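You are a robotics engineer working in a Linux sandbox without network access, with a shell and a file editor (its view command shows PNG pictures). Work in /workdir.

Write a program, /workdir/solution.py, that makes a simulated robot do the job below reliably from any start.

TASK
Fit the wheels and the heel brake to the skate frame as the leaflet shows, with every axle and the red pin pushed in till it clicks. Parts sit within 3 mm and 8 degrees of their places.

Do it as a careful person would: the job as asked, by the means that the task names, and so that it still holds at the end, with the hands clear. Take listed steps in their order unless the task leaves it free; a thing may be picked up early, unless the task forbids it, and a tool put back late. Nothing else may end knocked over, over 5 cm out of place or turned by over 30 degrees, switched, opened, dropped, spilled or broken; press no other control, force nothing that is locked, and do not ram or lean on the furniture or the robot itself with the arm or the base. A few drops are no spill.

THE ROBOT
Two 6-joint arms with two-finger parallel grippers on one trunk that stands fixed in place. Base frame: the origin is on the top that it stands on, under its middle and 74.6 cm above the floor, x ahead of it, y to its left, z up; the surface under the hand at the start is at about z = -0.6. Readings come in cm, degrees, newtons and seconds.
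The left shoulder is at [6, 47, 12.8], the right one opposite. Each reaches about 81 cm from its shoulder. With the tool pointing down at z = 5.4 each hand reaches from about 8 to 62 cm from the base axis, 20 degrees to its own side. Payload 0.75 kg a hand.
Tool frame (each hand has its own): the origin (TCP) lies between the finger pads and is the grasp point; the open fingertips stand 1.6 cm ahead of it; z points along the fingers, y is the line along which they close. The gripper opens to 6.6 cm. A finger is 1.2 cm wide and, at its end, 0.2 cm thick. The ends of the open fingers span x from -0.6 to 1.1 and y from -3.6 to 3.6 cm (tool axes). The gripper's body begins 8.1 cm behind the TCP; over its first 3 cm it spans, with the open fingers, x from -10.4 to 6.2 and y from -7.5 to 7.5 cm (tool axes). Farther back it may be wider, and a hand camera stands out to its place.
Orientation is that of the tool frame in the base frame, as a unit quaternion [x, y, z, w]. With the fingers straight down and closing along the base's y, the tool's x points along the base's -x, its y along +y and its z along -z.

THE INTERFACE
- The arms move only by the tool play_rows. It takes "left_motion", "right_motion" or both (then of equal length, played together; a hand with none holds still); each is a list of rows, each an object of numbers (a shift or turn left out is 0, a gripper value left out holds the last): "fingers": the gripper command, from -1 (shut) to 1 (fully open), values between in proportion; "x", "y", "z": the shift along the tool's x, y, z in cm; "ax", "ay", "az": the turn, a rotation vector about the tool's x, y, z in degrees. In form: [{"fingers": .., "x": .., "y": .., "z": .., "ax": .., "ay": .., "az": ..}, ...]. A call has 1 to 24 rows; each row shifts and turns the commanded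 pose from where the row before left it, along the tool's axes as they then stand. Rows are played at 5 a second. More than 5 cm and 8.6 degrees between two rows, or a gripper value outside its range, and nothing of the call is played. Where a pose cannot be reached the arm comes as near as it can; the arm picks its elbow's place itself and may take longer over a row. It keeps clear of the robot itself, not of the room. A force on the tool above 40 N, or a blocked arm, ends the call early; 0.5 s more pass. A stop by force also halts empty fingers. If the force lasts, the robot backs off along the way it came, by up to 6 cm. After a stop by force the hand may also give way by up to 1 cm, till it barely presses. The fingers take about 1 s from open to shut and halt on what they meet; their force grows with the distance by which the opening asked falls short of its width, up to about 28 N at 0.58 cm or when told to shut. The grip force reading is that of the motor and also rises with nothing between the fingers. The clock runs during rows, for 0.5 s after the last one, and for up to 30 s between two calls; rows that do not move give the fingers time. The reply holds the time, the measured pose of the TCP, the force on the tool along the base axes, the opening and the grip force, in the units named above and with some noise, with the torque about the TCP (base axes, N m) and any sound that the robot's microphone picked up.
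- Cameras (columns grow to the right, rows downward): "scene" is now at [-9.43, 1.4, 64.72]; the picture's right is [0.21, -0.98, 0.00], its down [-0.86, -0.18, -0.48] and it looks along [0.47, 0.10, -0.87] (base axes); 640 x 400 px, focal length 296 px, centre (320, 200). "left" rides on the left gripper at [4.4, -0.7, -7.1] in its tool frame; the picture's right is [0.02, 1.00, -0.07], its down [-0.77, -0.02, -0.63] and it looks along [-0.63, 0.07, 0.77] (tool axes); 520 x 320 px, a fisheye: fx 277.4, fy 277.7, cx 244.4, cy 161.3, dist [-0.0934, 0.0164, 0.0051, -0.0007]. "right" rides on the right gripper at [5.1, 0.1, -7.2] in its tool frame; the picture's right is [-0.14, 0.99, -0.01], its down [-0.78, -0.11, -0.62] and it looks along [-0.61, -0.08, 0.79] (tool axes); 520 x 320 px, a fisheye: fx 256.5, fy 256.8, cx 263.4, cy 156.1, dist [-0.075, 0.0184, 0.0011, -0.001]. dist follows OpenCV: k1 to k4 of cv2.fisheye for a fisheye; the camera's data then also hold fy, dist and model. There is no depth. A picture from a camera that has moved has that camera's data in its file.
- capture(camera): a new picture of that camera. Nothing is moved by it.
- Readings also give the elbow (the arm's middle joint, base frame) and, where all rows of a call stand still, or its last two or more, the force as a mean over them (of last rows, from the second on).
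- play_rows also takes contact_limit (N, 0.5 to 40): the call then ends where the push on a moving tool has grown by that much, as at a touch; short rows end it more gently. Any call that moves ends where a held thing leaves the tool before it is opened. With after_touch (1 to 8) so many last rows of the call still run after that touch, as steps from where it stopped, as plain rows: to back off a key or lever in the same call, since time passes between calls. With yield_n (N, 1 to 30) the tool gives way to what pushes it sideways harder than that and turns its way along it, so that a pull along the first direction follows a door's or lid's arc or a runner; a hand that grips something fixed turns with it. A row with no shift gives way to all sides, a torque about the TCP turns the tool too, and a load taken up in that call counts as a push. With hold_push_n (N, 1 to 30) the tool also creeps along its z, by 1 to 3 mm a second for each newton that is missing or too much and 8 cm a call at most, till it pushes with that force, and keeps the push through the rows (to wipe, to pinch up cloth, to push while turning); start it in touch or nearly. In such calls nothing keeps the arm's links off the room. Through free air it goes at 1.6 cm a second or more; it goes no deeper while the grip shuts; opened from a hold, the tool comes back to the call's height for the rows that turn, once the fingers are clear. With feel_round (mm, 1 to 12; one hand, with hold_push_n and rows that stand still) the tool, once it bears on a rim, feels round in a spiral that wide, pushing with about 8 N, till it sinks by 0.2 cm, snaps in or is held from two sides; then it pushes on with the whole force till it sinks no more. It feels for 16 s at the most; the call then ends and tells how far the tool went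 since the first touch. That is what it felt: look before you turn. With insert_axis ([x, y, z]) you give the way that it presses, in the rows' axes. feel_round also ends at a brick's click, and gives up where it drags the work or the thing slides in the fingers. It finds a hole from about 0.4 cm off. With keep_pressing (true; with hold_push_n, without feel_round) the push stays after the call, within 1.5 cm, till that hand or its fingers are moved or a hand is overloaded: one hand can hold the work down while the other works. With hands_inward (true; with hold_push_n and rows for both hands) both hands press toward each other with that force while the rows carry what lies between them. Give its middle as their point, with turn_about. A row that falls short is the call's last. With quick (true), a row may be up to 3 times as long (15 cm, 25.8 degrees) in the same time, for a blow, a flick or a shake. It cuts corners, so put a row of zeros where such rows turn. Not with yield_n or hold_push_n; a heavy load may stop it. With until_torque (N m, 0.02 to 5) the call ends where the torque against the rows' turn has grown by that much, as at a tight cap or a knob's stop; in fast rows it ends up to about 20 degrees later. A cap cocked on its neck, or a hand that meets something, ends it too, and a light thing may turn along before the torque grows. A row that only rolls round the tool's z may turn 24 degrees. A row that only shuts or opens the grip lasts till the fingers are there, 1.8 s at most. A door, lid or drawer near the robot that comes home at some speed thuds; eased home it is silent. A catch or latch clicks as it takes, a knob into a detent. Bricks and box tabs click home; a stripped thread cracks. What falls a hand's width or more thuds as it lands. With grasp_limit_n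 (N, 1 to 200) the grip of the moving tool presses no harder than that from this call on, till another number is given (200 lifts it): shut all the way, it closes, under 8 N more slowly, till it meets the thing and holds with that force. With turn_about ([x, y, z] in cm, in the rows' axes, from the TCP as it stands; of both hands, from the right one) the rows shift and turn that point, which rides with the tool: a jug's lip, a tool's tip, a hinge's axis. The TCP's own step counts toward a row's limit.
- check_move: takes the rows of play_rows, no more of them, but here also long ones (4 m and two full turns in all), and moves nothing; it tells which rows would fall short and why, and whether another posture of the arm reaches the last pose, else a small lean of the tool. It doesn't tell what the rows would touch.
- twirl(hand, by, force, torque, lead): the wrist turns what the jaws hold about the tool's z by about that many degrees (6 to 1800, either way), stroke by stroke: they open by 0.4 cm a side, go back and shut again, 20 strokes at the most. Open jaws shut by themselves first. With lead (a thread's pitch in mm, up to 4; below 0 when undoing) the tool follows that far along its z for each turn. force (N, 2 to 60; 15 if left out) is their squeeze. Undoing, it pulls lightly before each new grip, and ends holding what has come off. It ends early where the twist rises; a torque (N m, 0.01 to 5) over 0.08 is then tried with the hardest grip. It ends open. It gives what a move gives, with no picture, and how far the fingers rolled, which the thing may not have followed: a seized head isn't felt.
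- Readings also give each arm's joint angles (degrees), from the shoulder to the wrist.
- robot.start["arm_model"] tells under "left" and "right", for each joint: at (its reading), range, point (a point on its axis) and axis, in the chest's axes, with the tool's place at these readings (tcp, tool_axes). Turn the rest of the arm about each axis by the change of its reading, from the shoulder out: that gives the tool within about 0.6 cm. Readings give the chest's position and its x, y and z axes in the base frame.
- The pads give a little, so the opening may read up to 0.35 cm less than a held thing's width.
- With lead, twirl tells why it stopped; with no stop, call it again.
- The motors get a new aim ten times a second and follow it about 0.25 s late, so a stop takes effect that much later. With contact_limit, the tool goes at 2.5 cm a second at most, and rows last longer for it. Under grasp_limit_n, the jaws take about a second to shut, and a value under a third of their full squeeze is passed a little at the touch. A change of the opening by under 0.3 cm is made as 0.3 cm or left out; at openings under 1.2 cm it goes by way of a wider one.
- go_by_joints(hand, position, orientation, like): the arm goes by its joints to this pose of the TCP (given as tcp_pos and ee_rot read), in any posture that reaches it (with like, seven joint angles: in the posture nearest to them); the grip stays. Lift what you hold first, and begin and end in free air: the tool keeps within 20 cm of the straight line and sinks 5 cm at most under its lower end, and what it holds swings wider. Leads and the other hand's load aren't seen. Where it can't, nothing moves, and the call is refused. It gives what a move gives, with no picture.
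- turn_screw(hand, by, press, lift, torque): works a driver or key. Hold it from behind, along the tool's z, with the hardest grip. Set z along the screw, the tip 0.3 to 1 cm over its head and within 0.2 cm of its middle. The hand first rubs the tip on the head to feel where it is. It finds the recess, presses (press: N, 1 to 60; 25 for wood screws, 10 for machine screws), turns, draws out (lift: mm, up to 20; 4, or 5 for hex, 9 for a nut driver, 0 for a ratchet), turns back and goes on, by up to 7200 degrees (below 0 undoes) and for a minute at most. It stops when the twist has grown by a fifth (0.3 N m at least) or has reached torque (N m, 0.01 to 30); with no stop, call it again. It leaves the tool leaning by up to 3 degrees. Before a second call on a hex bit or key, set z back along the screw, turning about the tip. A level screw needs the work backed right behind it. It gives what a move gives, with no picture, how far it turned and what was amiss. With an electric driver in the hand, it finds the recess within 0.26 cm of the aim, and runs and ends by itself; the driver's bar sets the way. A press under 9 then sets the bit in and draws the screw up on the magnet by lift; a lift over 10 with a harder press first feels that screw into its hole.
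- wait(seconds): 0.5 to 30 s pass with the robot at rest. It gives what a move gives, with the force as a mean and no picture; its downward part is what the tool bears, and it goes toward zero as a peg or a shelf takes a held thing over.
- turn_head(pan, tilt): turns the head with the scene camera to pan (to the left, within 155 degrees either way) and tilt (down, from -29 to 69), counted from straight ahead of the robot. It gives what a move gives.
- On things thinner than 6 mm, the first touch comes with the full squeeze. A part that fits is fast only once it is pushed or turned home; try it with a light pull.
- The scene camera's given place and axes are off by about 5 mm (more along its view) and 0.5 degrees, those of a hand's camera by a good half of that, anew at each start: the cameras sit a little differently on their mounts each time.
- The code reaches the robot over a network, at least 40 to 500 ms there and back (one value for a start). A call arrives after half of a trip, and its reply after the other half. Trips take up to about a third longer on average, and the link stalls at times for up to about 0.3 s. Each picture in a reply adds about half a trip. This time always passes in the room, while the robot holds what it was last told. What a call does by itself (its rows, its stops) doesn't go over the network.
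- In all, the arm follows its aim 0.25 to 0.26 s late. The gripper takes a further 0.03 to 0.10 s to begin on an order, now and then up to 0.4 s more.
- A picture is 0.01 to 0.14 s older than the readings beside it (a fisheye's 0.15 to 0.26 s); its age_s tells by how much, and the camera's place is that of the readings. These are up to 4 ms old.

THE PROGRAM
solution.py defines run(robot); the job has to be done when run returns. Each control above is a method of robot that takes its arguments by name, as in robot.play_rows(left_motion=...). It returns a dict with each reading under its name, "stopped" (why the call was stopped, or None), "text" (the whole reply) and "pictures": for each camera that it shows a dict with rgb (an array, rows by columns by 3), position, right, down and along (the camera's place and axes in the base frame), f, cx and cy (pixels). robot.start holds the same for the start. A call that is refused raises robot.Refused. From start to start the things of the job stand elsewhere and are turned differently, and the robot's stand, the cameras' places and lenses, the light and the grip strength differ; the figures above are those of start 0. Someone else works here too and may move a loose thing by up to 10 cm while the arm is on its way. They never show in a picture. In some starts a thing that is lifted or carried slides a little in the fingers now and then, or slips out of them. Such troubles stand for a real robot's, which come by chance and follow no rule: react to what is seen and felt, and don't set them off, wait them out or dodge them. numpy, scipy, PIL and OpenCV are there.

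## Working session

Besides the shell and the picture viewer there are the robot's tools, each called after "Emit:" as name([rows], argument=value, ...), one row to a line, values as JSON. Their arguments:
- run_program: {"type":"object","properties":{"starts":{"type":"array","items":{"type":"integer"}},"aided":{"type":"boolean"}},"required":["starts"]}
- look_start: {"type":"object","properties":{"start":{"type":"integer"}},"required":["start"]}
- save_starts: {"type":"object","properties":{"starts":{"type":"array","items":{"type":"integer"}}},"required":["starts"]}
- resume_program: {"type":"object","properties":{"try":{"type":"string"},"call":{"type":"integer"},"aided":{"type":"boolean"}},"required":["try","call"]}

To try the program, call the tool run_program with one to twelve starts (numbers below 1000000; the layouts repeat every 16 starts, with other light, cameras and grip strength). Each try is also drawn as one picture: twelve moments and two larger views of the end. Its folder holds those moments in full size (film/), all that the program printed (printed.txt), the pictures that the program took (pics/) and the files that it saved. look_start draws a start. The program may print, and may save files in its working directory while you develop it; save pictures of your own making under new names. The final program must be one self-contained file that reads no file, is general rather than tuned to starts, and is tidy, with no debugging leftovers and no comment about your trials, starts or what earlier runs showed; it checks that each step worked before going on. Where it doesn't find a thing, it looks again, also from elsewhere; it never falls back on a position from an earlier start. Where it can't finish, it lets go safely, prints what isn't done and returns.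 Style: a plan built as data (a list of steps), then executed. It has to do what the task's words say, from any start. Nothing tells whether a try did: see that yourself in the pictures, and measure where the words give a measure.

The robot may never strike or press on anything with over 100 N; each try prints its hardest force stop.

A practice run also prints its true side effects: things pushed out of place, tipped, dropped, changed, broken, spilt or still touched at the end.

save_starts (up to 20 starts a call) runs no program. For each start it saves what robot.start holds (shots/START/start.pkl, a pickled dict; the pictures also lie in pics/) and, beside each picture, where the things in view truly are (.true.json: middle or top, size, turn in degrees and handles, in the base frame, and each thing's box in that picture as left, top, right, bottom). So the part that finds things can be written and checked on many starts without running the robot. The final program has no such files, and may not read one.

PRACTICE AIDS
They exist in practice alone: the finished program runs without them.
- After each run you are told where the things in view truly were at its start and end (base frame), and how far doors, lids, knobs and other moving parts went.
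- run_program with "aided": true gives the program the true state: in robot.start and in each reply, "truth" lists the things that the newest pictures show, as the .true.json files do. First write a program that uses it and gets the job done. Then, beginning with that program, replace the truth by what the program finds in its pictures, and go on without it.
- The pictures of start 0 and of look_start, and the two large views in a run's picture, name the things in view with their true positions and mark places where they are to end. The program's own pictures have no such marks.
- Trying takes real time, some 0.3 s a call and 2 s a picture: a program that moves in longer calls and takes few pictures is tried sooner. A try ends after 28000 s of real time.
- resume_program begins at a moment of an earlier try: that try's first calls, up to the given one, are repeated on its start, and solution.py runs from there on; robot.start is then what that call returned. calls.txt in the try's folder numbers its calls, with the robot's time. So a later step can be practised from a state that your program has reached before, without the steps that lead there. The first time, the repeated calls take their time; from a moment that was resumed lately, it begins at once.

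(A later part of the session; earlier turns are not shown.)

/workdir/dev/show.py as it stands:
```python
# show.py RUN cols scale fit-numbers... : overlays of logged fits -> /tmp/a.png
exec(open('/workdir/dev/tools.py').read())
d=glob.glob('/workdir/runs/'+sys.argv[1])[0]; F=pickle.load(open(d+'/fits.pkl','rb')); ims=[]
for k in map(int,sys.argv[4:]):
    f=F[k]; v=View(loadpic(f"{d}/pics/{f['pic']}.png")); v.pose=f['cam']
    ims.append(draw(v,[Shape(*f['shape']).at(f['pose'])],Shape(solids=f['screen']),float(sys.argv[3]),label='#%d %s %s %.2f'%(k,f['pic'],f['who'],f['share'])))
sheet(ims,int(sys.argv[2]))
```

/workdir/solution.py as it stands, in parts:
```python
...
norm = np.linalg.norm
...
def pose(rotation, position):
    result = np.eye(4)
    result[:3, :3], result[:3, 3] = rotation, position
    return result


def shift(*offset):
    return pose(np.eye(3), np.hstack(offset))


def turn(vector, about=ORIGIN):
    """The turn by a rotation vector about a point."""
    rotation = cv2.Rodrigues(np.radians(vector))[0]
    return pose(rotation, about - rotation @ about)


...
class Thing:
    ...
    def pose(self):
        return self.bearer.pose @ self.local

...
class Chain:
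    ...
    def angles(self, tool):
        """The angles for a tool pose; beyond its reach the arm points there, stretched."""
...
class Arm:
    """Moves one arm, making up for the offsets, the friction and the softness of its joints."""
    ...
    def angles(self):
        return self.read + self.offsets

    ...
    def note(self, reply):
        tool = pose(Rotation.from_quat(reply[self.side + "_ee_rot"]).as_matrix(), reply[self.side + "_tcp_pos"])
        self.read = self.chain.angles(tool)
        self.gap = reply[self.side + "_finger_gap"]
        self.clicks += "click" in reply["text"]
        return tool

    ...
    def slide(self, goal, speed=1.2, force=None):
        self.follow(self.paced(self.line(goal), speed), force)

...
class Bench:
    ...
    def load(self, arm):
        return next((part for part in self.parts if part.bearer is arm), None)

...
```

```bash
cd /workdir && cut -c1-190 runs/012_start0/trace.txt; echo; sed -n '/place 4/,/place 3/p' runs/012_start6/trace.txt | cut -c1-190; sed -n '/gold axle through wheel 1/,$p' runs/012_start6/trace.txt | cut -c1-190
```

```text
   1  travel: left q [ 13 -18 103  -1  96   1] at [25.9 51.2 24.8]
   2  travel: right q [  1 -18 103   1  96  -1] at [ 26.2 -46.4  24.9]
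   4  find: skate frame ('27.98 9.13 -0.45', '0.00 0.00 1.00', '')
   4  find: leaflet ('52.42 2.41 -0.36', '0.00 0.00 1.00', '')
   4  find: wheel rack ('36.26 33.88 -0.57', '0.00 0.00 1.00', 'est-true 0.29 -0.48 -0.02 yaw -0.6 tilt 0')
   4  find: axle rest ('22.59 -15.47 -0.53', '0.00 0.00 1.00', 'est-true 0.32 -0.43 0.08 yaw 0.5 tilt 0')
   4  find: brake holder ('31.89 -19.85 -0.45', '-0.00 -0.00 1.00', 'est-true 0.33 -0.42 0.19 yaw -1.0 tilt 90')
   4  find: brake pad ('42.33 -27.20 -0.48', '0.00 -0.00 1.00', 'est-true 0.28 -0.35 0.12 yaw -0.0 tilt 90')
   5   travel: right q [ 61  28  55  -1  97 -18] at [27.7 -8.7 23.3]
   6   fit#0 update share 0.98 seen 162 mix 1.7
   6   fit#1 update share 0.70 seen 575 mix 1.9
   7   travel: right q [66 36 60  0 84 56] at [25.7 -3.4 14.8]
   8   fit#2 update share 0.91 seen 150 mix 0.3
   8   fit#3 update share 0.74 seen 737 mix 1.8
   9   travel: right q [ 65  50  39   0  91 -34] at [28.2  1.6 12.8]
  10   fit#4 update share 0.98 seen 162 mix 0.2
  10   fit#5 update share 0.81 seen 563 mix 0.8
  11   travel: right q [71 47 48 -1 76 52] at [24.3  5.3 11.8]
  12   fit#6 update share 0.97 seen 160 mix 0.1
  12   fit#7 update share 0.78 seen 854 mix 1.2
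  12  calibrate: right -0.90 -0.33 -0.08 2.14 1.48 3.48 0.06 0.12 -0.50 -0.12 -0.15 -0.27 frame 27.18 9.67 -0.48
  13   travel: right q [  1 -19 103   2  95  -1] at [ 26.  -46.1  25. ]
  14   travel: left q [-59  -1  90   1  91   1] at [21.4 21.5 23.8]
  15   fit#8 update share 0.94 seen 157 mix 1.0
  15   fit#9 update share 0.74 seen 617 mix 0.9
  16   travel: left q [-62  10  94   0  77 -71] at [22.4 16.9 16.1]
  17   fit#10 update share 0.94 seen 157 mix 0.4
  17   fit#11 update share 0.75 seen 760 mix 1.3
  18   travel: left q [-60  20  85   0  75  21] at [25.8 13.2 13.8]
  19   fit#12 update share 0.97 seen 162 mix 0.2
  19   fit#13 update share 0.82 seen 532 mix 0.9
  20   travel: left q [-65  29  72   0  79 -64] at [24.7  7.  13.9]
  21   fit#14 update share 0.92 seen 154 mix 0.3
  21   fit#15 update share 0.78 seen 832 mix 1.3
  21  calibrate: left -0.13 -0.14 0.31 0.95 1.02 1.51 -0.11 0.24 0.07 0.19 0.11 -0.13 frame 27.20 9.61 -0.45
  21  carry_out ======== white wheel into place 4 t=60 cpu=7
  21   choose: left [38.1 29.2  3.7] tilt pick 0 place 10 width 2.4
  23   travel: left q [-27  -6 108   0  78  -3] at [29.4 35.2 17.1]
  24    fit#16 refit share 0.77 seen 605 mix 1.2
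  24    fit#17 refit share 0.88 seen 108 mix 0.4
  24   locate: white wheel 32.80 39.49 3.68 est-true -0.48 0.17 0.08 yaw -0.2 tilt 90
  24   choose: left [38.  29.3  3.6] tilt pick 0 place 10 width 2.4
  24   grasp ()
  26    travel: left q [-27  14  93   0  73  72] at [38.2 30.5 13.6]
  27     fit#18 refit share 0.81 seen 248 mix 0.2
  27     fit#19 refit share 0.87 seen 88 mix 0.2
  27    locate: white wheel 38.00 29.32 3.64 est-true -0.46 0.29 0.04 yaw -0.2 tilt 90
  28    settle: miss 0.10 -0.07 0.12 -0.34 -0.26 -0.65
  29     fit#20 refit share 0.83 seen 238 mix 0.2
  29     fit#21 refit share 0.95 seen 82 mix 0.3
  29    locate: white wheel 38.03 29.32 3.66 est-true -0.43 0.29 0.06 yaw -0.0 tilt 90
  30    settle: miss -0.03 0.02 0.04 0.11 0.06 -0.01
  31     fit#22 refit share 0.78 seen 237 mix 0.4
  31     fit#23 refit share 0.92 seen 85 mix 0.3
  31    locate: white wheel 38.00 29.29 3.63 est-true -0.46 0.27 0.03 yaw 0.1 tilt 90
  31    settle: miss -0.01 0.04 0.08 0.20 0.05 -0.15
  32    set_gap: 0.00 -> 2.36 (28 N)
  33    slide: miss -0.24 0.17 -0.50 force 0 read [0.81, 0.36, -4.98]
  34     fit#24 check_hold share 0.91 seen 77 mix 0.5
  34    check_hold: at 13.51 29.60 1.06 10.44 -1.09 -18.24 | hand -0.04 -0.02 0.09 0.07 -0.16 0.02 gap 2.36 est-true -0.41 0.22 0.01 yaw 0.0 tilt 91
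  35      !! stopped in row 16 (left hand): the held thing left the tool; the commanded pose is now the measured one
  35    TROUBLE the left arm stopped: stopped in row 16 (left hand): the held thing left the tool; the commanded pose is now the measured one
  35  END t=89 cpu=9

  22  carry_out ======== white wheel into place 4 t=60 cpu=7
  22   choose: left [22.8 57.   4.2] tilt pick 0 place 0 width 2.4
  24   travel: left q [ 13  -7 109  -1  99  -1] at [24.2 50.6 18.5]
  25    fit#16 refit share 0.79 seen 492 mix 1.0
  25    fit#17 refit share 0.80 seen 53 mix 0.2
  25   locate: white wheel 22.92 56.85 4.09 est-true 0.12 0.04 -0.01 yaw -0.1 tilt 90
  25   choose: left [22.9 56.8  4.1] tilt pick 0 place 0 width 2.4
  25   grasp ()
  27    travel: left q [ 28 -20 124   0  76 -46] at [22.6 55.5 14.1]
  28     fit#18 refit share 0.83 seen 336 mix 0.3
  28     fit#19 refit share 0.81 seen 78 mix 0.5
  28    locate: white wheel 22.89 56.83 4.04 est-true 0.09 0.03 -0.06 yaw 0.2 tilt 90
  29    settle: miss 0.06 -0.17 -0.10 -0.20 -0.27 -0.02
  30     fit#20 refit share 0.82 seen 310 mix 0.4
  30     fit#21 refit share 0.84 seen 89 mix 0.6
  30    locate: white wheel 22.85 56.85 3.96 est-true 0.05 0.05 -0.14 yaw 0.3 tilt 90
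  31    settle: miss 0.05 -0.08 -0.02 -0.29 0.04 0.45
  32     fit#22 refit share 0.80 seen 297 mix 0.1
  32     fit#23 refit share 0.83 seen 89 mix 0.5
  32    locate: white wheel 22.84 56.86 3.94 est-true 0.04 0.06 -0.16 yaw 0.6 tilt 90
  32    settle: miss 0.01 -0.08 -0.01 -0.44 -0.54 0.01
  33    set_gap: 0.00 -> 2.36 (26 N)
  34    slide: miss -0.22 -0.11 -0.26 force 0 read [0.0, -0.25, -4.43]
  35     fit#24 check_hold share 0.82 seen 86 mix 0.7
  35    check_hold: at -1.77 50.98 1.27 1.79 1.15 162.39 | hand -0.05 -0.01 -0.03 0.13 0.76 0.27 gap 2.36 est-true 0.04 0.02 -0.23 yaw 0.5 tilt 91
  37   travel: left q [-64  32  63   1  84  23] at [26.8  5.7 16.3]
  38   fit#25 update share 0.87 seen 162 mix 0.9
  38    fit#26 check_hold share 0.76 seen 79 mix 0.3
  38   check_hold: at 0.57 0.07 6.29 0.78 -1.33 0.76 | hand -0.04 -0.00 -0.05 0.14 1.02 0.33 gap 2.36 est-true -0.10 0.03 -0.14 yaw -0.1 tilt 91
  39   settle: miss -0.02 -0.07 -0.17 0.28 -0.75 -0.18
  40   fit#27 update share 0.87 seen 229 mix 0.5
  40    fit#28 check_hold share 0.78 seen 78 mix 0.3
  40   check_hold: at 0.05 -0.03 2.22 0.42 -0.50 -0.19 | hand -0.05 -0.00 -0.05 0.39 1.14 0.21 gap 2.36 est-true -0.12 0.11 -0.10 yaw -0.0 tilt 90
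  43   settle: miss 0.04 0.04 -0.17 0.20 0.05 0.07
  43   advance (1.2,)
  44    slide: miss 0.02 -0.01 0.33 force 0 read [0.11, -0.74, 2.24]
  45    fit#29 update share 0.86 seen 247 mix 0.5
  45     fit#30 check_hold share 0.74 seen 78 mix 0.2
  45    check_hold: at 0.06 0.01 1.48 0.03 -0.21 0.01 | hand -0.05 -0.00 -0.04 0.28 1.09 0.06 gap 2.36 est-true -0.10 0.15 -0.15 yaw 0.2 tilt 90
  45    feel_round (0.12,)
  48    slide: miss 0.04 0.05 -0.30 force 0 read [2.78, -6.93, -1.92]
  49    fit#31 update share 0.87 seen 284 mix 0.6
  49     fit#32 check_hold share 0.76 seen 79 mix 0.8
  49    check_hold: at 0.04 0.11 0.85 0.51 -0.24 -0.40 | hand -0.05 -0.01 0.04 0.14 1.08 0.06 gap 2.36 est-true -0.12 0.15 -0.19 yaw -0.2 tilt 90
  49   advance (0.1,)
  50    slide: miss 0.03 -0.04 0.23 force 0 read [-0.27, -0.63, 1.79]
  51    fit#33 update share 0.82 seen 284 mix 0.4
  51     fit#34 check_hold share 0.78 seen 77 mix 0.1
  51    check_hold: at 0.05 -0.04 0.32 0.16 -0.20 -0.27 | hand -0.05 -0.01 0.04 0.01 1.13 0.06 gap 2.36 est-true -0.11 0.11 -0.22 yaw -0.1 tilt 90
  51   release ()
  53    slide: miss 0.24 0.22 -0.09 force 0 read [-0.03, -0.57, -4.21]
  55    fit#35 update share 0.86 seen 399 mix 0.3
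  55    fit#36 refit share 0.77 seen 71 mix 0.4
  55  carry_out ======== orange wheel into place 3 t=120 cpu=11
 139  carry_out ======== gold axle through wheel 1 t=260 cpu=19
 139   choose: right [ 22.8 -22.1   1.6] tilt pick 25 place 63 width 1.6
 141   travel: left q [ 13 -18 102  -1  96   1] at [25.8 51.1 24.8]
 142   travel: right q [ 59   1 100   0  87   5] at [ 19.9 -23.9  17.5]
 143    fit#88 refit share 0.75 seen 640 mix 1.7
 143    fit#89 refit share 0.65 seen 56 mix 0.1
 143   locate: gold axle 23.17 -21.91 1.86 est-true 0.24 0.25 -0.03 yaw 0.0 tilt 90
 143   choose: right [ 22.8 -13.9   1.9] tilt pick 25 place 63 width 1.6
 143   grasp ()
 145    travel: right q [ 85  14 109 -31  58  99] at [ 17.5 -14.1   8.5]
 146     fit#90 refit share 0.82 seen 621 mix 0.9
 146     fit#91 refit share 0.73 seen 56 mix 0.4
 146    locate: gold axle 22.57 -13.95 1.77 est-true 0.04 0.23 -0.12 yaw 0.6 tilt 90
 148    settle: miss -0.09 0.12 -0.03 -0.04 -0.25 -0.05
 149     fit#92 refit share 0.82 seen 573 mix 0.4
 149     fit#93 refit share 0.77 seen 63 mix 1.1
 149    locate: gold axle 22.61 -13.99 1.76 est-true 0.08 0.14 -0.14 yaw -1.6 tilt 90
 151    settle: miss 0.02 -0.06 -0.07 -0.06 -0.02 0.57
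 152     fit#94 refit share 0.80 seen 426 mix 0.2
 152     fit#95 refit share 0.80 seen 80 mix 1.0
 152    locate: gold axle 22.55 -13.97 1.81 est-true 0.03 0.19 -0.11 yaw -0.1 tilt 90
 154    settle: miss 0.04 0.06 -0.03 0.16 0.19 0.31
 155    set_gap: 0.00 -> 1.46 (26 N)
 156    slide: miss -0.13 -0.25 -0.07 force 0 read [-0.22, -0.66, -4.52]
 157     fit#96 check_hold share 0.73 seen 60 mix 0.9
 157    check_hold: at -2.67 -43.31 -0.57 -60.00 -0.25 0.71 | hand 0.00 0.00 0.02 0.15 -1.48 0.32 gap 1.46 est-true 0.12 0.17 -0.09 yaw -0.1 tilt 90
 159   travel: right q [ 87  73  28 -49  26 133] at [16.4 27.8  6.9]
 160   fit#97 update share 0.59 seen 99 mix 1.9
 160    fit#98 check_hold share 0.74 seen 62 mix 0.8
 160   check_hold: at -5.69 0.04 0.12 0.32 -0.97 -1.48 | hand -0.01 0.01 0.04 0.07 -3.01 0.11 gap 1.46 est-true -0.01 0.01 -0.01 yaw -1.2 tilt 90
 167   settle: miss 0.09 -0.07 -0.40 -0.18 -0.01 -0.15
 168   fit#99 update share 0.64 seen 113 mix 0.8
 168    fit#100 check_hold share 0.67 seen 52 mix 0.9
 168   check_hold: at -4.40 -0.02 -0.49 -0.24 0.99 0.53 | hand -0.02 0.00 0.08 0.27 -1.94 0.56 gap 1.46 est-true 0.08 0.03 -0.15 yaw 0.8 tilt 89
 173   settle: miss -0.02 -0.01 0.07 -0.09 -0.01 0.08
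 173   advance (3.52,)
 174    slide: miss -0.27 0.06 -0.05 force 0 read [-1.64, -12.13, 2.56]
 175    fit#101 update share 0.70 seen 142 mix 0.6
 175     fit#102 check_hold share 0.74 seen 52 mix 0.6
 175    check_hold: at -3.78 0.04 -0.05 -0.18 -0.13 -0.26 | hand -0.04 -0.00 0.10 0.45 -2.36 1.00 gap 1.46 est-true 0.10 0.08 -0.17 yaw -2.0 tilt 91
 175    feel_round (0.12,)
 178    slide: miss 0.09 -0.01 -0.07 force 0 read [0.27, 6.45, -4.8]
 179    fit#103 update share 0.72 seen 149 mix 0.4
 179     fit#104 check_hold share 0.74 seen 49 mix 0.5
 179    check_hold: at -3.40 -0.02 -0.07 -0.10 0.06 -0.68 | hand -0.06 -0.00 0.13 0.53 -3.01 1.19 gap 1.46 est-true 0.19 0.12 -0.18 yaw -2.4 tilt 91
 179   advance (2.62,)
 180    slide: miss 0.07 -0.01 0.00 force 0 read [-0.15, 2.08, 0.31]
 181    fit#105 update share 0.81 seen 198 mix 0.6
 181     fit#106 check_hold share 0.79 seen 48 mix 0.3
 181    check_hold: at -2.52 0.00 -0.02 -0.00 -0.85 -0.40 | hand -0.06 0.00 0.14 0.49 -3.75 1.11 gap 1.46 est-true 0.16 0.07 -0.11 yaw -3.1 tilt 91
 181   advance (1.4,)
 182    slide: miss -0.06 -0.00 -0.04 force 0 read [-1.52, -7.54, 1.21]
 183    fit#107 update share 0.78 seen 215 mix 0.7
 183     fit#108 check_hold share 0.78 seen 40 mix 0.1
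 183    check_hold: at -1.45 -0.02 -0.05 -0.15 -0.36 0.38 | hand -0.07 -0.00 0.15 0.49 -3.93 1.11 gap 1.46 est-true 0.13 0.10 -0.13 yaw -2.4 tilt 91
 183   advance (0.5,)
 184    slide: miss -0.14 -0.06 -0.01 force 0 read [-1.58, -15.25, 2.05]
 185    fit#109 update share 0.81 seen 240 mix 0.8
 185     fit#110 check_hold share 0.82 seen 37 mix 0.3
 185    check_hold: at -0.65 -0.05 -0.05 -0.23 -0.27 0.67 | hand -0.08 0.00 0.18 0.49 -3.63 1.11 gap 1.46 est-true 0.14 0.11 -0.13 yaw -3.1 tilt 91
 185   push_home ()
 186    slide: miss 0.08 0.02 0.01 force 3 read [-3.87, -6.95, 1.57]
 187    slide: miss 0.09 0.01 0.03 force 7 read [-4.41, 20.15, -5.27]
 188    slide: miss 0.10 -0.01 0.05 force 11 read [-10.82, 3.15, -5.69]
 189       !! stops so far: 1 | stopped in row 5 (right hand): the arm was blocked; the commanded pose is now the measured one
 189     TROUBLE the right arm stopped: stopped in row 5 (right hand): the arm was blocked; the commanded pose is now the measured one
 189  END t=350 cpu=24
```

View /workdir/runs/012_start0/film.png

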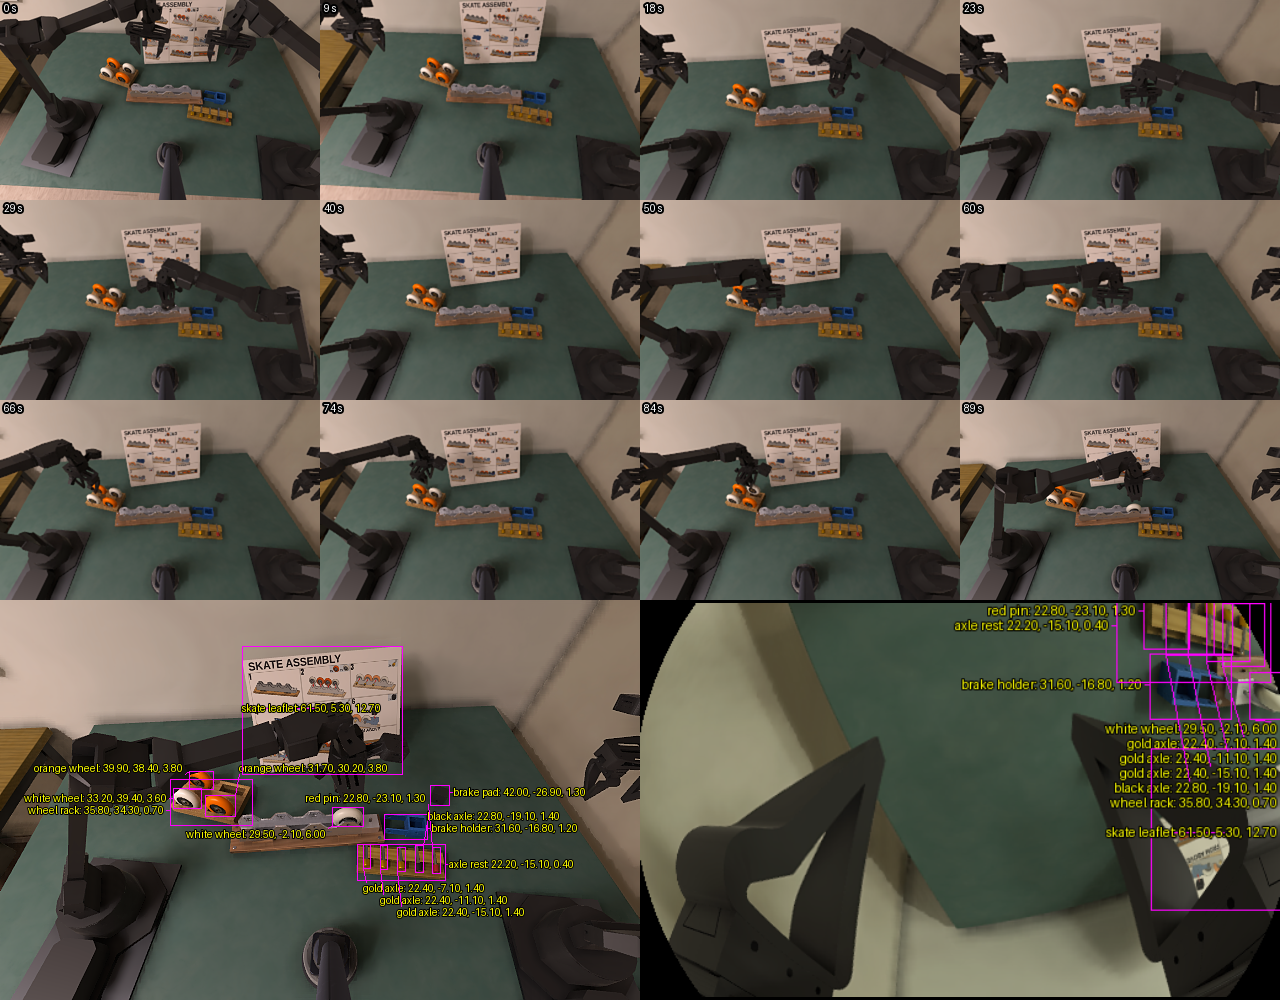

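```bash
cd /workdir && tail -8 runs/012_start6/calls.txt | cut -c1-200; cat > dev/e6.py <<'E'
def run(robot):
    print([k for k in robot.start if k not in ('text',)][-8:], list(robot.start['pictures']))
    import pickle
    st=pickle.load(open('/workdir/shots/6/start.pkl','rb')); now=robot.start; robot.start=st
    a=Arm(robot,'right'); a.command=a.note(now)
    way=turn(2*Z)[:3,0]; p0=a.pose[:3,3]
    def rep(r):
        a.note(r); print('  d',(a.pose[:3,3]-p0).round(2),'F',r['right_force'],r['time_s'],[l for l in r['text'].split('\n') if not l.startswith(('time_s','left_','right_','chest','head pan','left joints','right joints','truth'))])
    ax=(a.pose[:3,:3].T@way).tolist()
    for f in (8,14,20,26):
        rep(robot.play_rows(right_motion=[{}]*20,hold_push_n=f,insert_axis=ax))
    rep(robot.play_rows(right_motion=[{}]*3))
E
cat src/*.py dev/e6.py > solution.py
```

```text
182 340.2 s play_rows
183 340.3 s capture
184 342.6 s play_rows
185 342.7 s capture
186 344.8 s play_rows
187 346.7 s play_rows
188 348.5 s play_rows
189 349.9 s play_rows
```

Emit:
resume_program(try="012_start6", call=184)

```text
start 6: the program ran to its end; ended at 354 s after 5 calls; force stops 0; side effects: sk axle1 is still touched; picture: runs/013_start6/film.png
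truly, at the start (base frame, cm): white wheel middle [26.9, 46.1, 4.1], turned 74.0 degrees; orange wheel middle [20.3, 47.9, 4.3], turned 74.0 degrees; orange wheel middle [29.3, 54.9, 4.3], turned 74.0 degrees; white wheel middle [22.8, 56.8, 4.1], turned 74.0 degrees; brake holder middle [38.5, -11.3, 1.8], turned -66.0 degrees; brake pad middle [31.1, -7.3, 1.8], turned -88.0 degrees; gold axle middle [23.8, -14.1, 1.9], turned -87.0 degrees; gold axle middle [24.0, -18.1, 1.9], turned -87.0 degrees; gold axle middle [24.2, -22.1, 1.9], turned -87.0 degrees; black axle middle [24.8, -26.1, 1.9], turned -87.0 degrees; red pin middle [25.0, -30.1, 1.8], turned -87.0 degrees; skate leaflet middle [55.9, 7.7, 13.2], turned -81.0 degrees; axle rest middle [24.0, -22.1, 1.0], turned -87.0 degrees; wheel rack middle [24.9, 51.5, 1.2], turned -106.0 degrees
truly, at the end (base frame, cm): white wheel middle [25.4, 29.1, 6.5], turned -88.0 degrees; orange wheel middle [25.8, 21.3, 6.5], turned -88.0 degrees; orange wheel middle [26.1, 13.6, 6.5], turned -88.0 degrees; white wheel middle [26.4, 5.8, 6.5], turned -88.0 degrees; brake holder middle [38.5, -11.3, 1.8], turned -66.0 degrees; brake pad middle [31.1, -7.3, 1.8], turned -88.0 degrees; gold axle middle [24.5, 29.1, 6.6], turned -88.0 degrees; gold axle middle [24.0, -18.1, 1.9], turned -87.0 degrees; gold axle middle [24.2, -22.1, 1.9], turned -87.0 degrees; black axle middle [24.8, -26.1, 1.9], turned -87.0 degrees; red pin middle [25.0, -30.1, 1.8], turned -87.0 degrees; wheel rack middle [24.6, 51.5, 1.2], turned -106.0 degrees; skate leaflet middle [55.9, 7.7, 13.2], turned -81.0 degrees
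['right_joint angles', 'right_elbow', "right joints allow a turn about the tool's z of", 'chest position', 'chest axes', 'head pan, tilt', 'pictures', 'arm_model'] []
  d [ 0.58  0.52 -0.17] F [-6.3, -14.7, 4.3] 347.2 []
  d [ 0.75  1.14 -0.38] F [-10.9, -33.1, -0.8] 350.5 ['right hand out of reach, approached as far as the arm can: row 13 (row 13: joint 2 at its end (1 is at the shoulder); short by 0.0 cm and 0.0 degrees)']
  d [ 0.71  1.15 -0.39] F [-12.5, -24.8, -2.9] 351.5 ['right hand out of reach, approached as far as the arm can: row 2 (row 2: joint 2 at its end (1 is at the shoulder); short by 0.0 cm and 0.0 degrees)']
  d [ 0.68  1.24 -0.43] F [-12.4, -6.0, 3.0] 352.3 ['right hand out of reach, approached as far as the arm can: row 1 (row 1: joint 2 at its end (1 is at the shoulder); short by 0.0 cm and 0.0 degrees)']
  d [ 0.68  1.25 -0.43] F [-11.2, -6.3, 3.6] 353.5 []
```

```bash
cd /workdir && grep -E "check_hold: at" runs/012_start6/trace.txt | awk '{print $1,$4,$5,$6,$21,$22,$23}' | sed -n 1,22p | paste - - - ; python dev/show.py 012_start6 2 1.3 109 110 99 100
```

```text
35 -1.77 50.98 1.27 0.04 0.02 -0.23	38 0.57 0.07 6.29 -0.10 0.03 -0.14	40 0.05 -0.03 2.22 -0.12 0.11 -0.10
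45 0.06 0.01 1.48 -0.10 0.15 -0.15	49 0.04 0.11 0.85 -0.12 0.15 -0.19	51 0.05 -0.04 0.32 -0.11 0.11 -0.22
68 4.70 41.15 1.70 0.07 0.03 -0.34	71 0.60 0.20 6.45 -0.06 0.06 -0.19	73 0.03 0.10 2.26 -0.02 0.13 -0.29
76 0.01 -0.10 1.25 -0.05 0.03 -0.18	78 0.04 -0.03 0.18 -0.03 0.01 -0.17	99 -4.66 26.67 1.59 -0.03 0.01 -0.37
102 0.56 0.25 6.25 -0.01 0.11 -0.21	104 0.05 -0.02 2.60 -0.01 0.12 -0.26	109 0.02 -0.04 1.26 -0.04 0.10 -0.30
111 0.05 -0.03 0.20 -0.01 0.11 -0.17	126 1.62 16.97 1.24 -0.09 0.06 -0.23	129 0.27 0.24 5.92 -0.04 0.01 -0.26
131 0.02 -0.02 2.49 -0.08 0.05 -0.19	133 0.05 -0.02 1.19 -0.05 0.05 -0.20	135 -0.00 -0.06 0.09 -0.09 0.10 -0.24
157 -2.67 -43.31 -0.57 0.12 0.17 -0.09		Traceback (most recent call last):
  File "/workdir/dev/show.py", line 5, in <module>
    f=F[k]; v=View(loadpic(f"{d}/pics/{f['pic']}.png")); v.pose=f['cam']
                   ~~~~~~~^^^^^^^^^^^^^^^^^^^^^^^^^^^^
  File "<string>", line 5, in loadpic
FileNotFoundError: [Errno 2] No such file or directory: '/workdir/runs/012_start6/pics/185_right.json'
```

View /tmp/a.png

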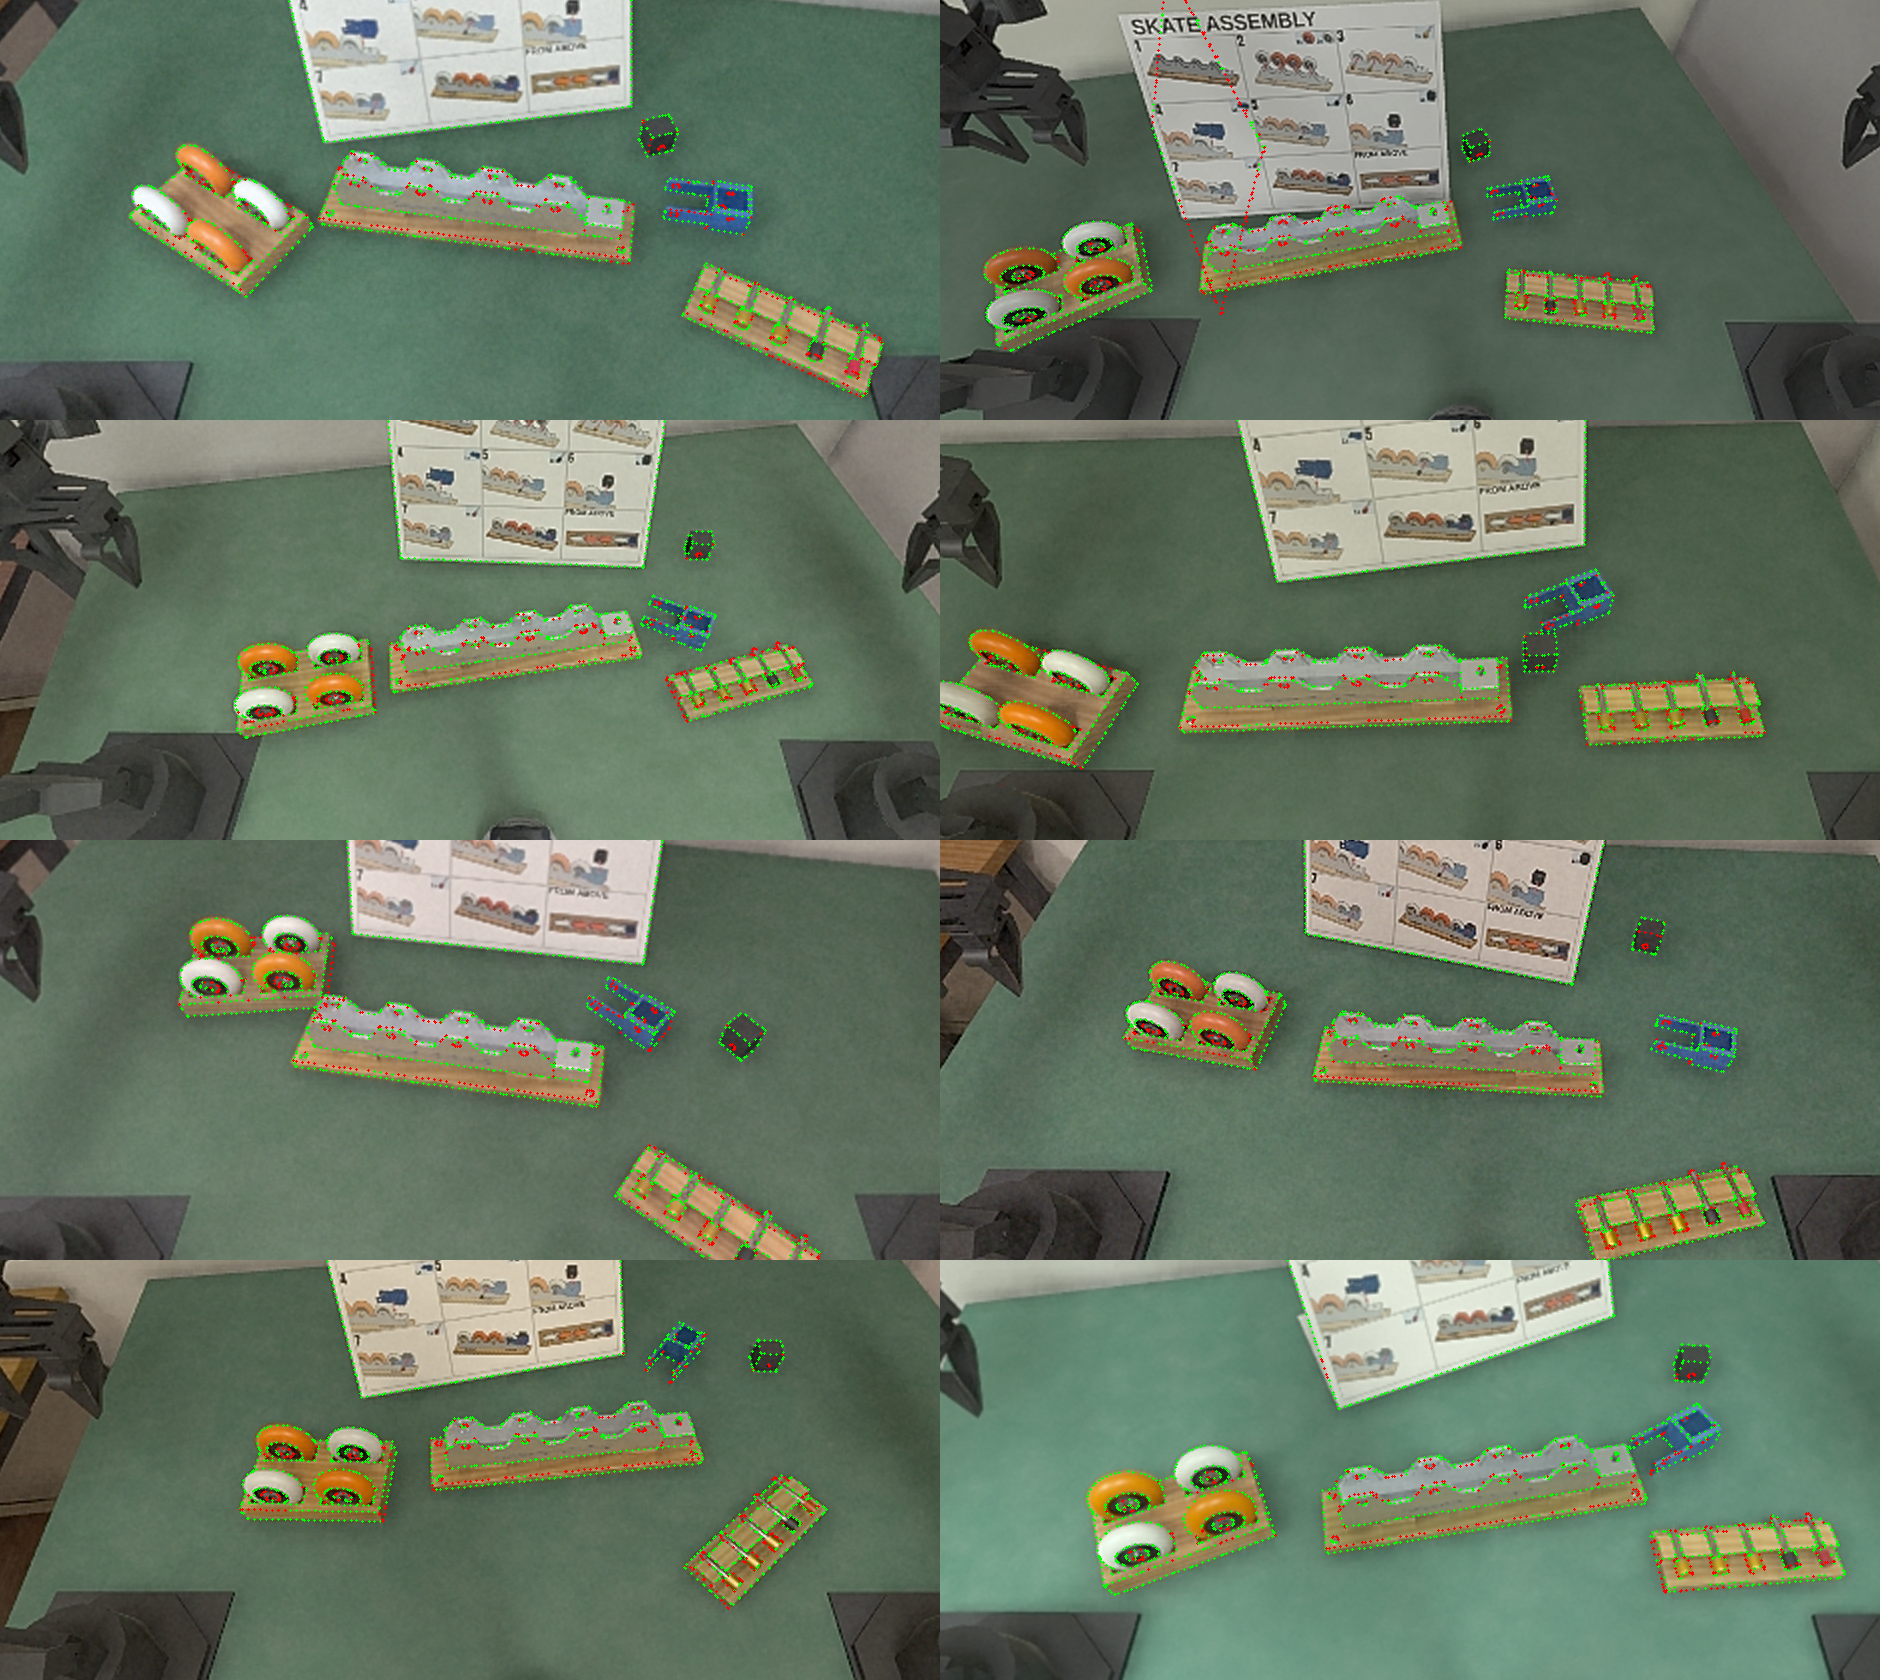

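```bash
cd /workdir && ls runs/012_start6/film | tail -5; python -c "
import cv2
a=cv2.imread('runs/012_start6/film.png'); cv2.imwrite('/tmp/b.png',a[600:])"
```

```text
07_173s.png
08_204s.png
09_258s.png
10_305s.png
11_350s.png
```

View /tmp/b.png

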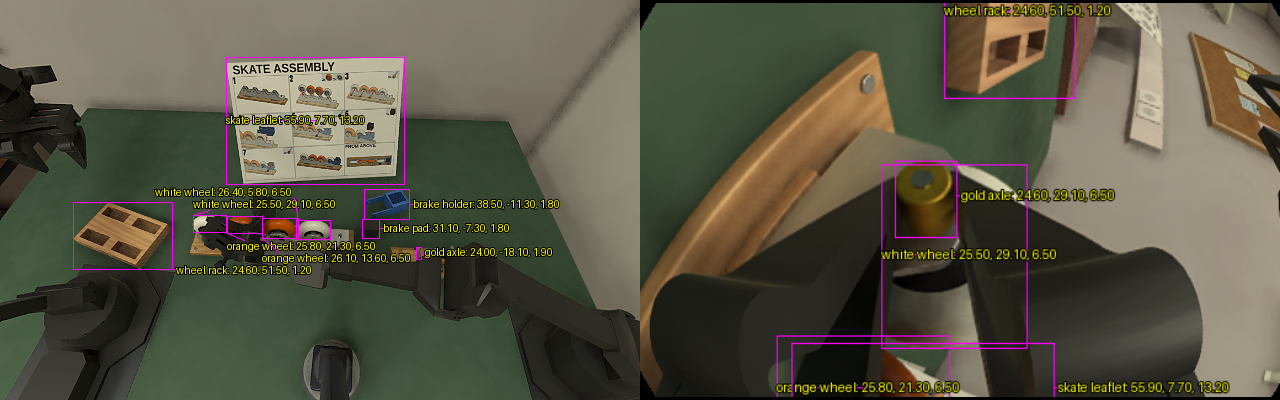

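```bash
cd /workdir && rm /tmp/a.png; ls runs/012_start6/pics | head -6; ls runs/012_start6/pics | tail -4; ls runs/012_start6/pics | wc -l; grep -c capture runs/012_start6/calls.txt; ls runs/012_start6; du -sh runs/012_start6; df -h . | tail -1; python - <<'E'
import pickle
s=pickle.load(open('/workdir/shots/6/start.pkl','rb'))
print(s['arm_model']['right']['range'], s['arm_model']['right']['at'])
E
```

```text
000_left.json
000_left.png
000_right.json
000_right.png
000_scene.json
000_scene.png
216_right.json
216_right.png
218_right.json
218_right.png
124
59
calls.txt
film
film.png
fits.pkl
pics
printed.txt
solution.py
trace.txt
30M	runs/012_start6
/dev/vda        252G  2.1G   80G   3% /
[[-175.0, 175.0], [-104.0, 70.0], [0.0, 0.0], [2.0, 178.0], [-175.0, 175.0], [-105.0, 126.0], [-175.0, 175.0]] [55.13, 36.65, 0.0, 32.77, 0.07, 112.08, 54.64]
```

```bash
cd /workdir && cat > dev/e6.py <<'E'
def run(robot):
    import pickle
    st=pickle.load(open('/workdir/shots/6/start.pkl','rb')); now=robot.start; robot.start=st
    a=Arm(robot,'right'); a.command=a.note(now)
    way=turn(2*Z)[:3,0]; p0=a.pose[:3,3]
    pl=robot.play_rows
    def rep(**k):
        r=pl(**k); a.note(r); print('  d',(a.pose[:3,3]-p0).round(2),'lag %.1f'%norm(a.command[:3,3]-a.pose[:3,3]),(a.chain.angles(a.command)-a.read).round(1),'F',r['right_force'],[l for l in r['text'].split('\n') if not l.startswith(('time_s','left_','right_','chest','head pan','left joints','right joints','truth'))]); return r
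    class R: play_rows=staticmethod(rep)
    a.robot=R
    g=shift(0.5*way)@a.pose
    try:
        for f in (6,10,11,12,12.5,13,13.5,14,14.5,15,16,17,18,19,20,22,24):
            a.slide(g,0.25,f*way)
    except Trouble as e: print(e)
E
cat src/*.py dev/e6.py > solution.py
```

```text
(no output)
```

Emit:
resume_program(try="012_start6", call=184)

```text
start 6: the program ran to its end; ended at 350 s after 4 calls; force stops 0; side effects: sk axle1 is still touched; picture: runs/014_start6/film.png
truly, at the start (base frame, cm): white wheel middle [26.9, 46.1, 4.1], turned 74.0 degrees; orange wheel middle [20.3, 47.9, 4.3], turned 74.0 degrees; orange wheel middle [29.3, 54.9, 4.3], turned 74.0 degrees; white wheel middle [22.8, 56.8, 4.1], turned 74.0 degrees; brake holder middle [38.5, -11.3, 1.8], turned -66.0 degrees; brake pad middle [31.1, -7.3, 1.8], turned -88.0 degrees; gold axle middle [23.8, -14.1, 1.9], turned -87.0 degrees; gold axle middle [24.0, -18.1, 1.9], turned -87.0 degrees; gold axle middle [24.2, -22.1, 1.9], turned -87.0 degrees; black axle middle [24.8, -26.1, 1.9], turned -87.0 degrees; red pin middle [25.0, -30.1, 1.8], turned -87.0 degrees; skate leaflet middle [55.9, 7.7, 13.2], turned -81.0 degrees; axle rest middle [24.0, -22.1, 1.0], turned -87.0 degrees; wheel rack middle [24.9, 51.5, 1.2], turned -106.0 degrees
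truly, at the end (base frame, cm): white wheel middle [25.5, 29.1, 6.5], turned -88.0 degrees; orange wheel middle [25.8, 21.3, 6.5], turned -88.0 degrees; orange wheel middle [26.1, 13.6, 6.5], turned -88.0 degrees; white wheel middle [26.4, 5.8, 6.5], turned -88.0 degrees; brake holder middle [38.5, -11.3, 1.8], turned -66.0 degrees; brake pad middle [31.1, -7.3, 1.8], turned -88.0 degrees; gold axle middle [24.6, 29.1, 6.5], turned -86.0 degrees; gold axle middle [24.0, -18.1, 1.9], turned -87.0 degrees; wheel rack middle [24.6, 51.5, 1.2], turned -106.0 degrees; skate leaflet middle [55.9, 7.7, 13.2], turned -81.0 degrees
  d [ 0.69  0.17 -0.02] lag 5.1 [-3.8 -0.5  1.3 -1.3 -0.6  0.7] F [-7.7, -0.5, 2.7] []
  d [ 0.71  0.18 -0.03] lag 7.8 [-5.7 -1.1  1.3 -1.4  0.2  0.4] F [-9.7, 10.0, 0.8] []
  d [ 0.71  0.17 -0.02] lag 8.6 [-6.3 -1.2  1.6 -2.5 -0.   1.3] F [-11.8, -4.9, 0.4] []
  d [ 0.66  0.17 -0.02] lag 9.5 [-6.9 -1.   1.2 -2.4  0.4  1. ] F [-0.8, -7.7, 1.8] ['stops so far: 1', 'stopped in row 6 (right hand): the arm was blocked; the commanded pose is now the measured one']
the right arm stopped: stopped in row 6 (right hand): the arm was blocked; the commanded pose is now the measured one
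```

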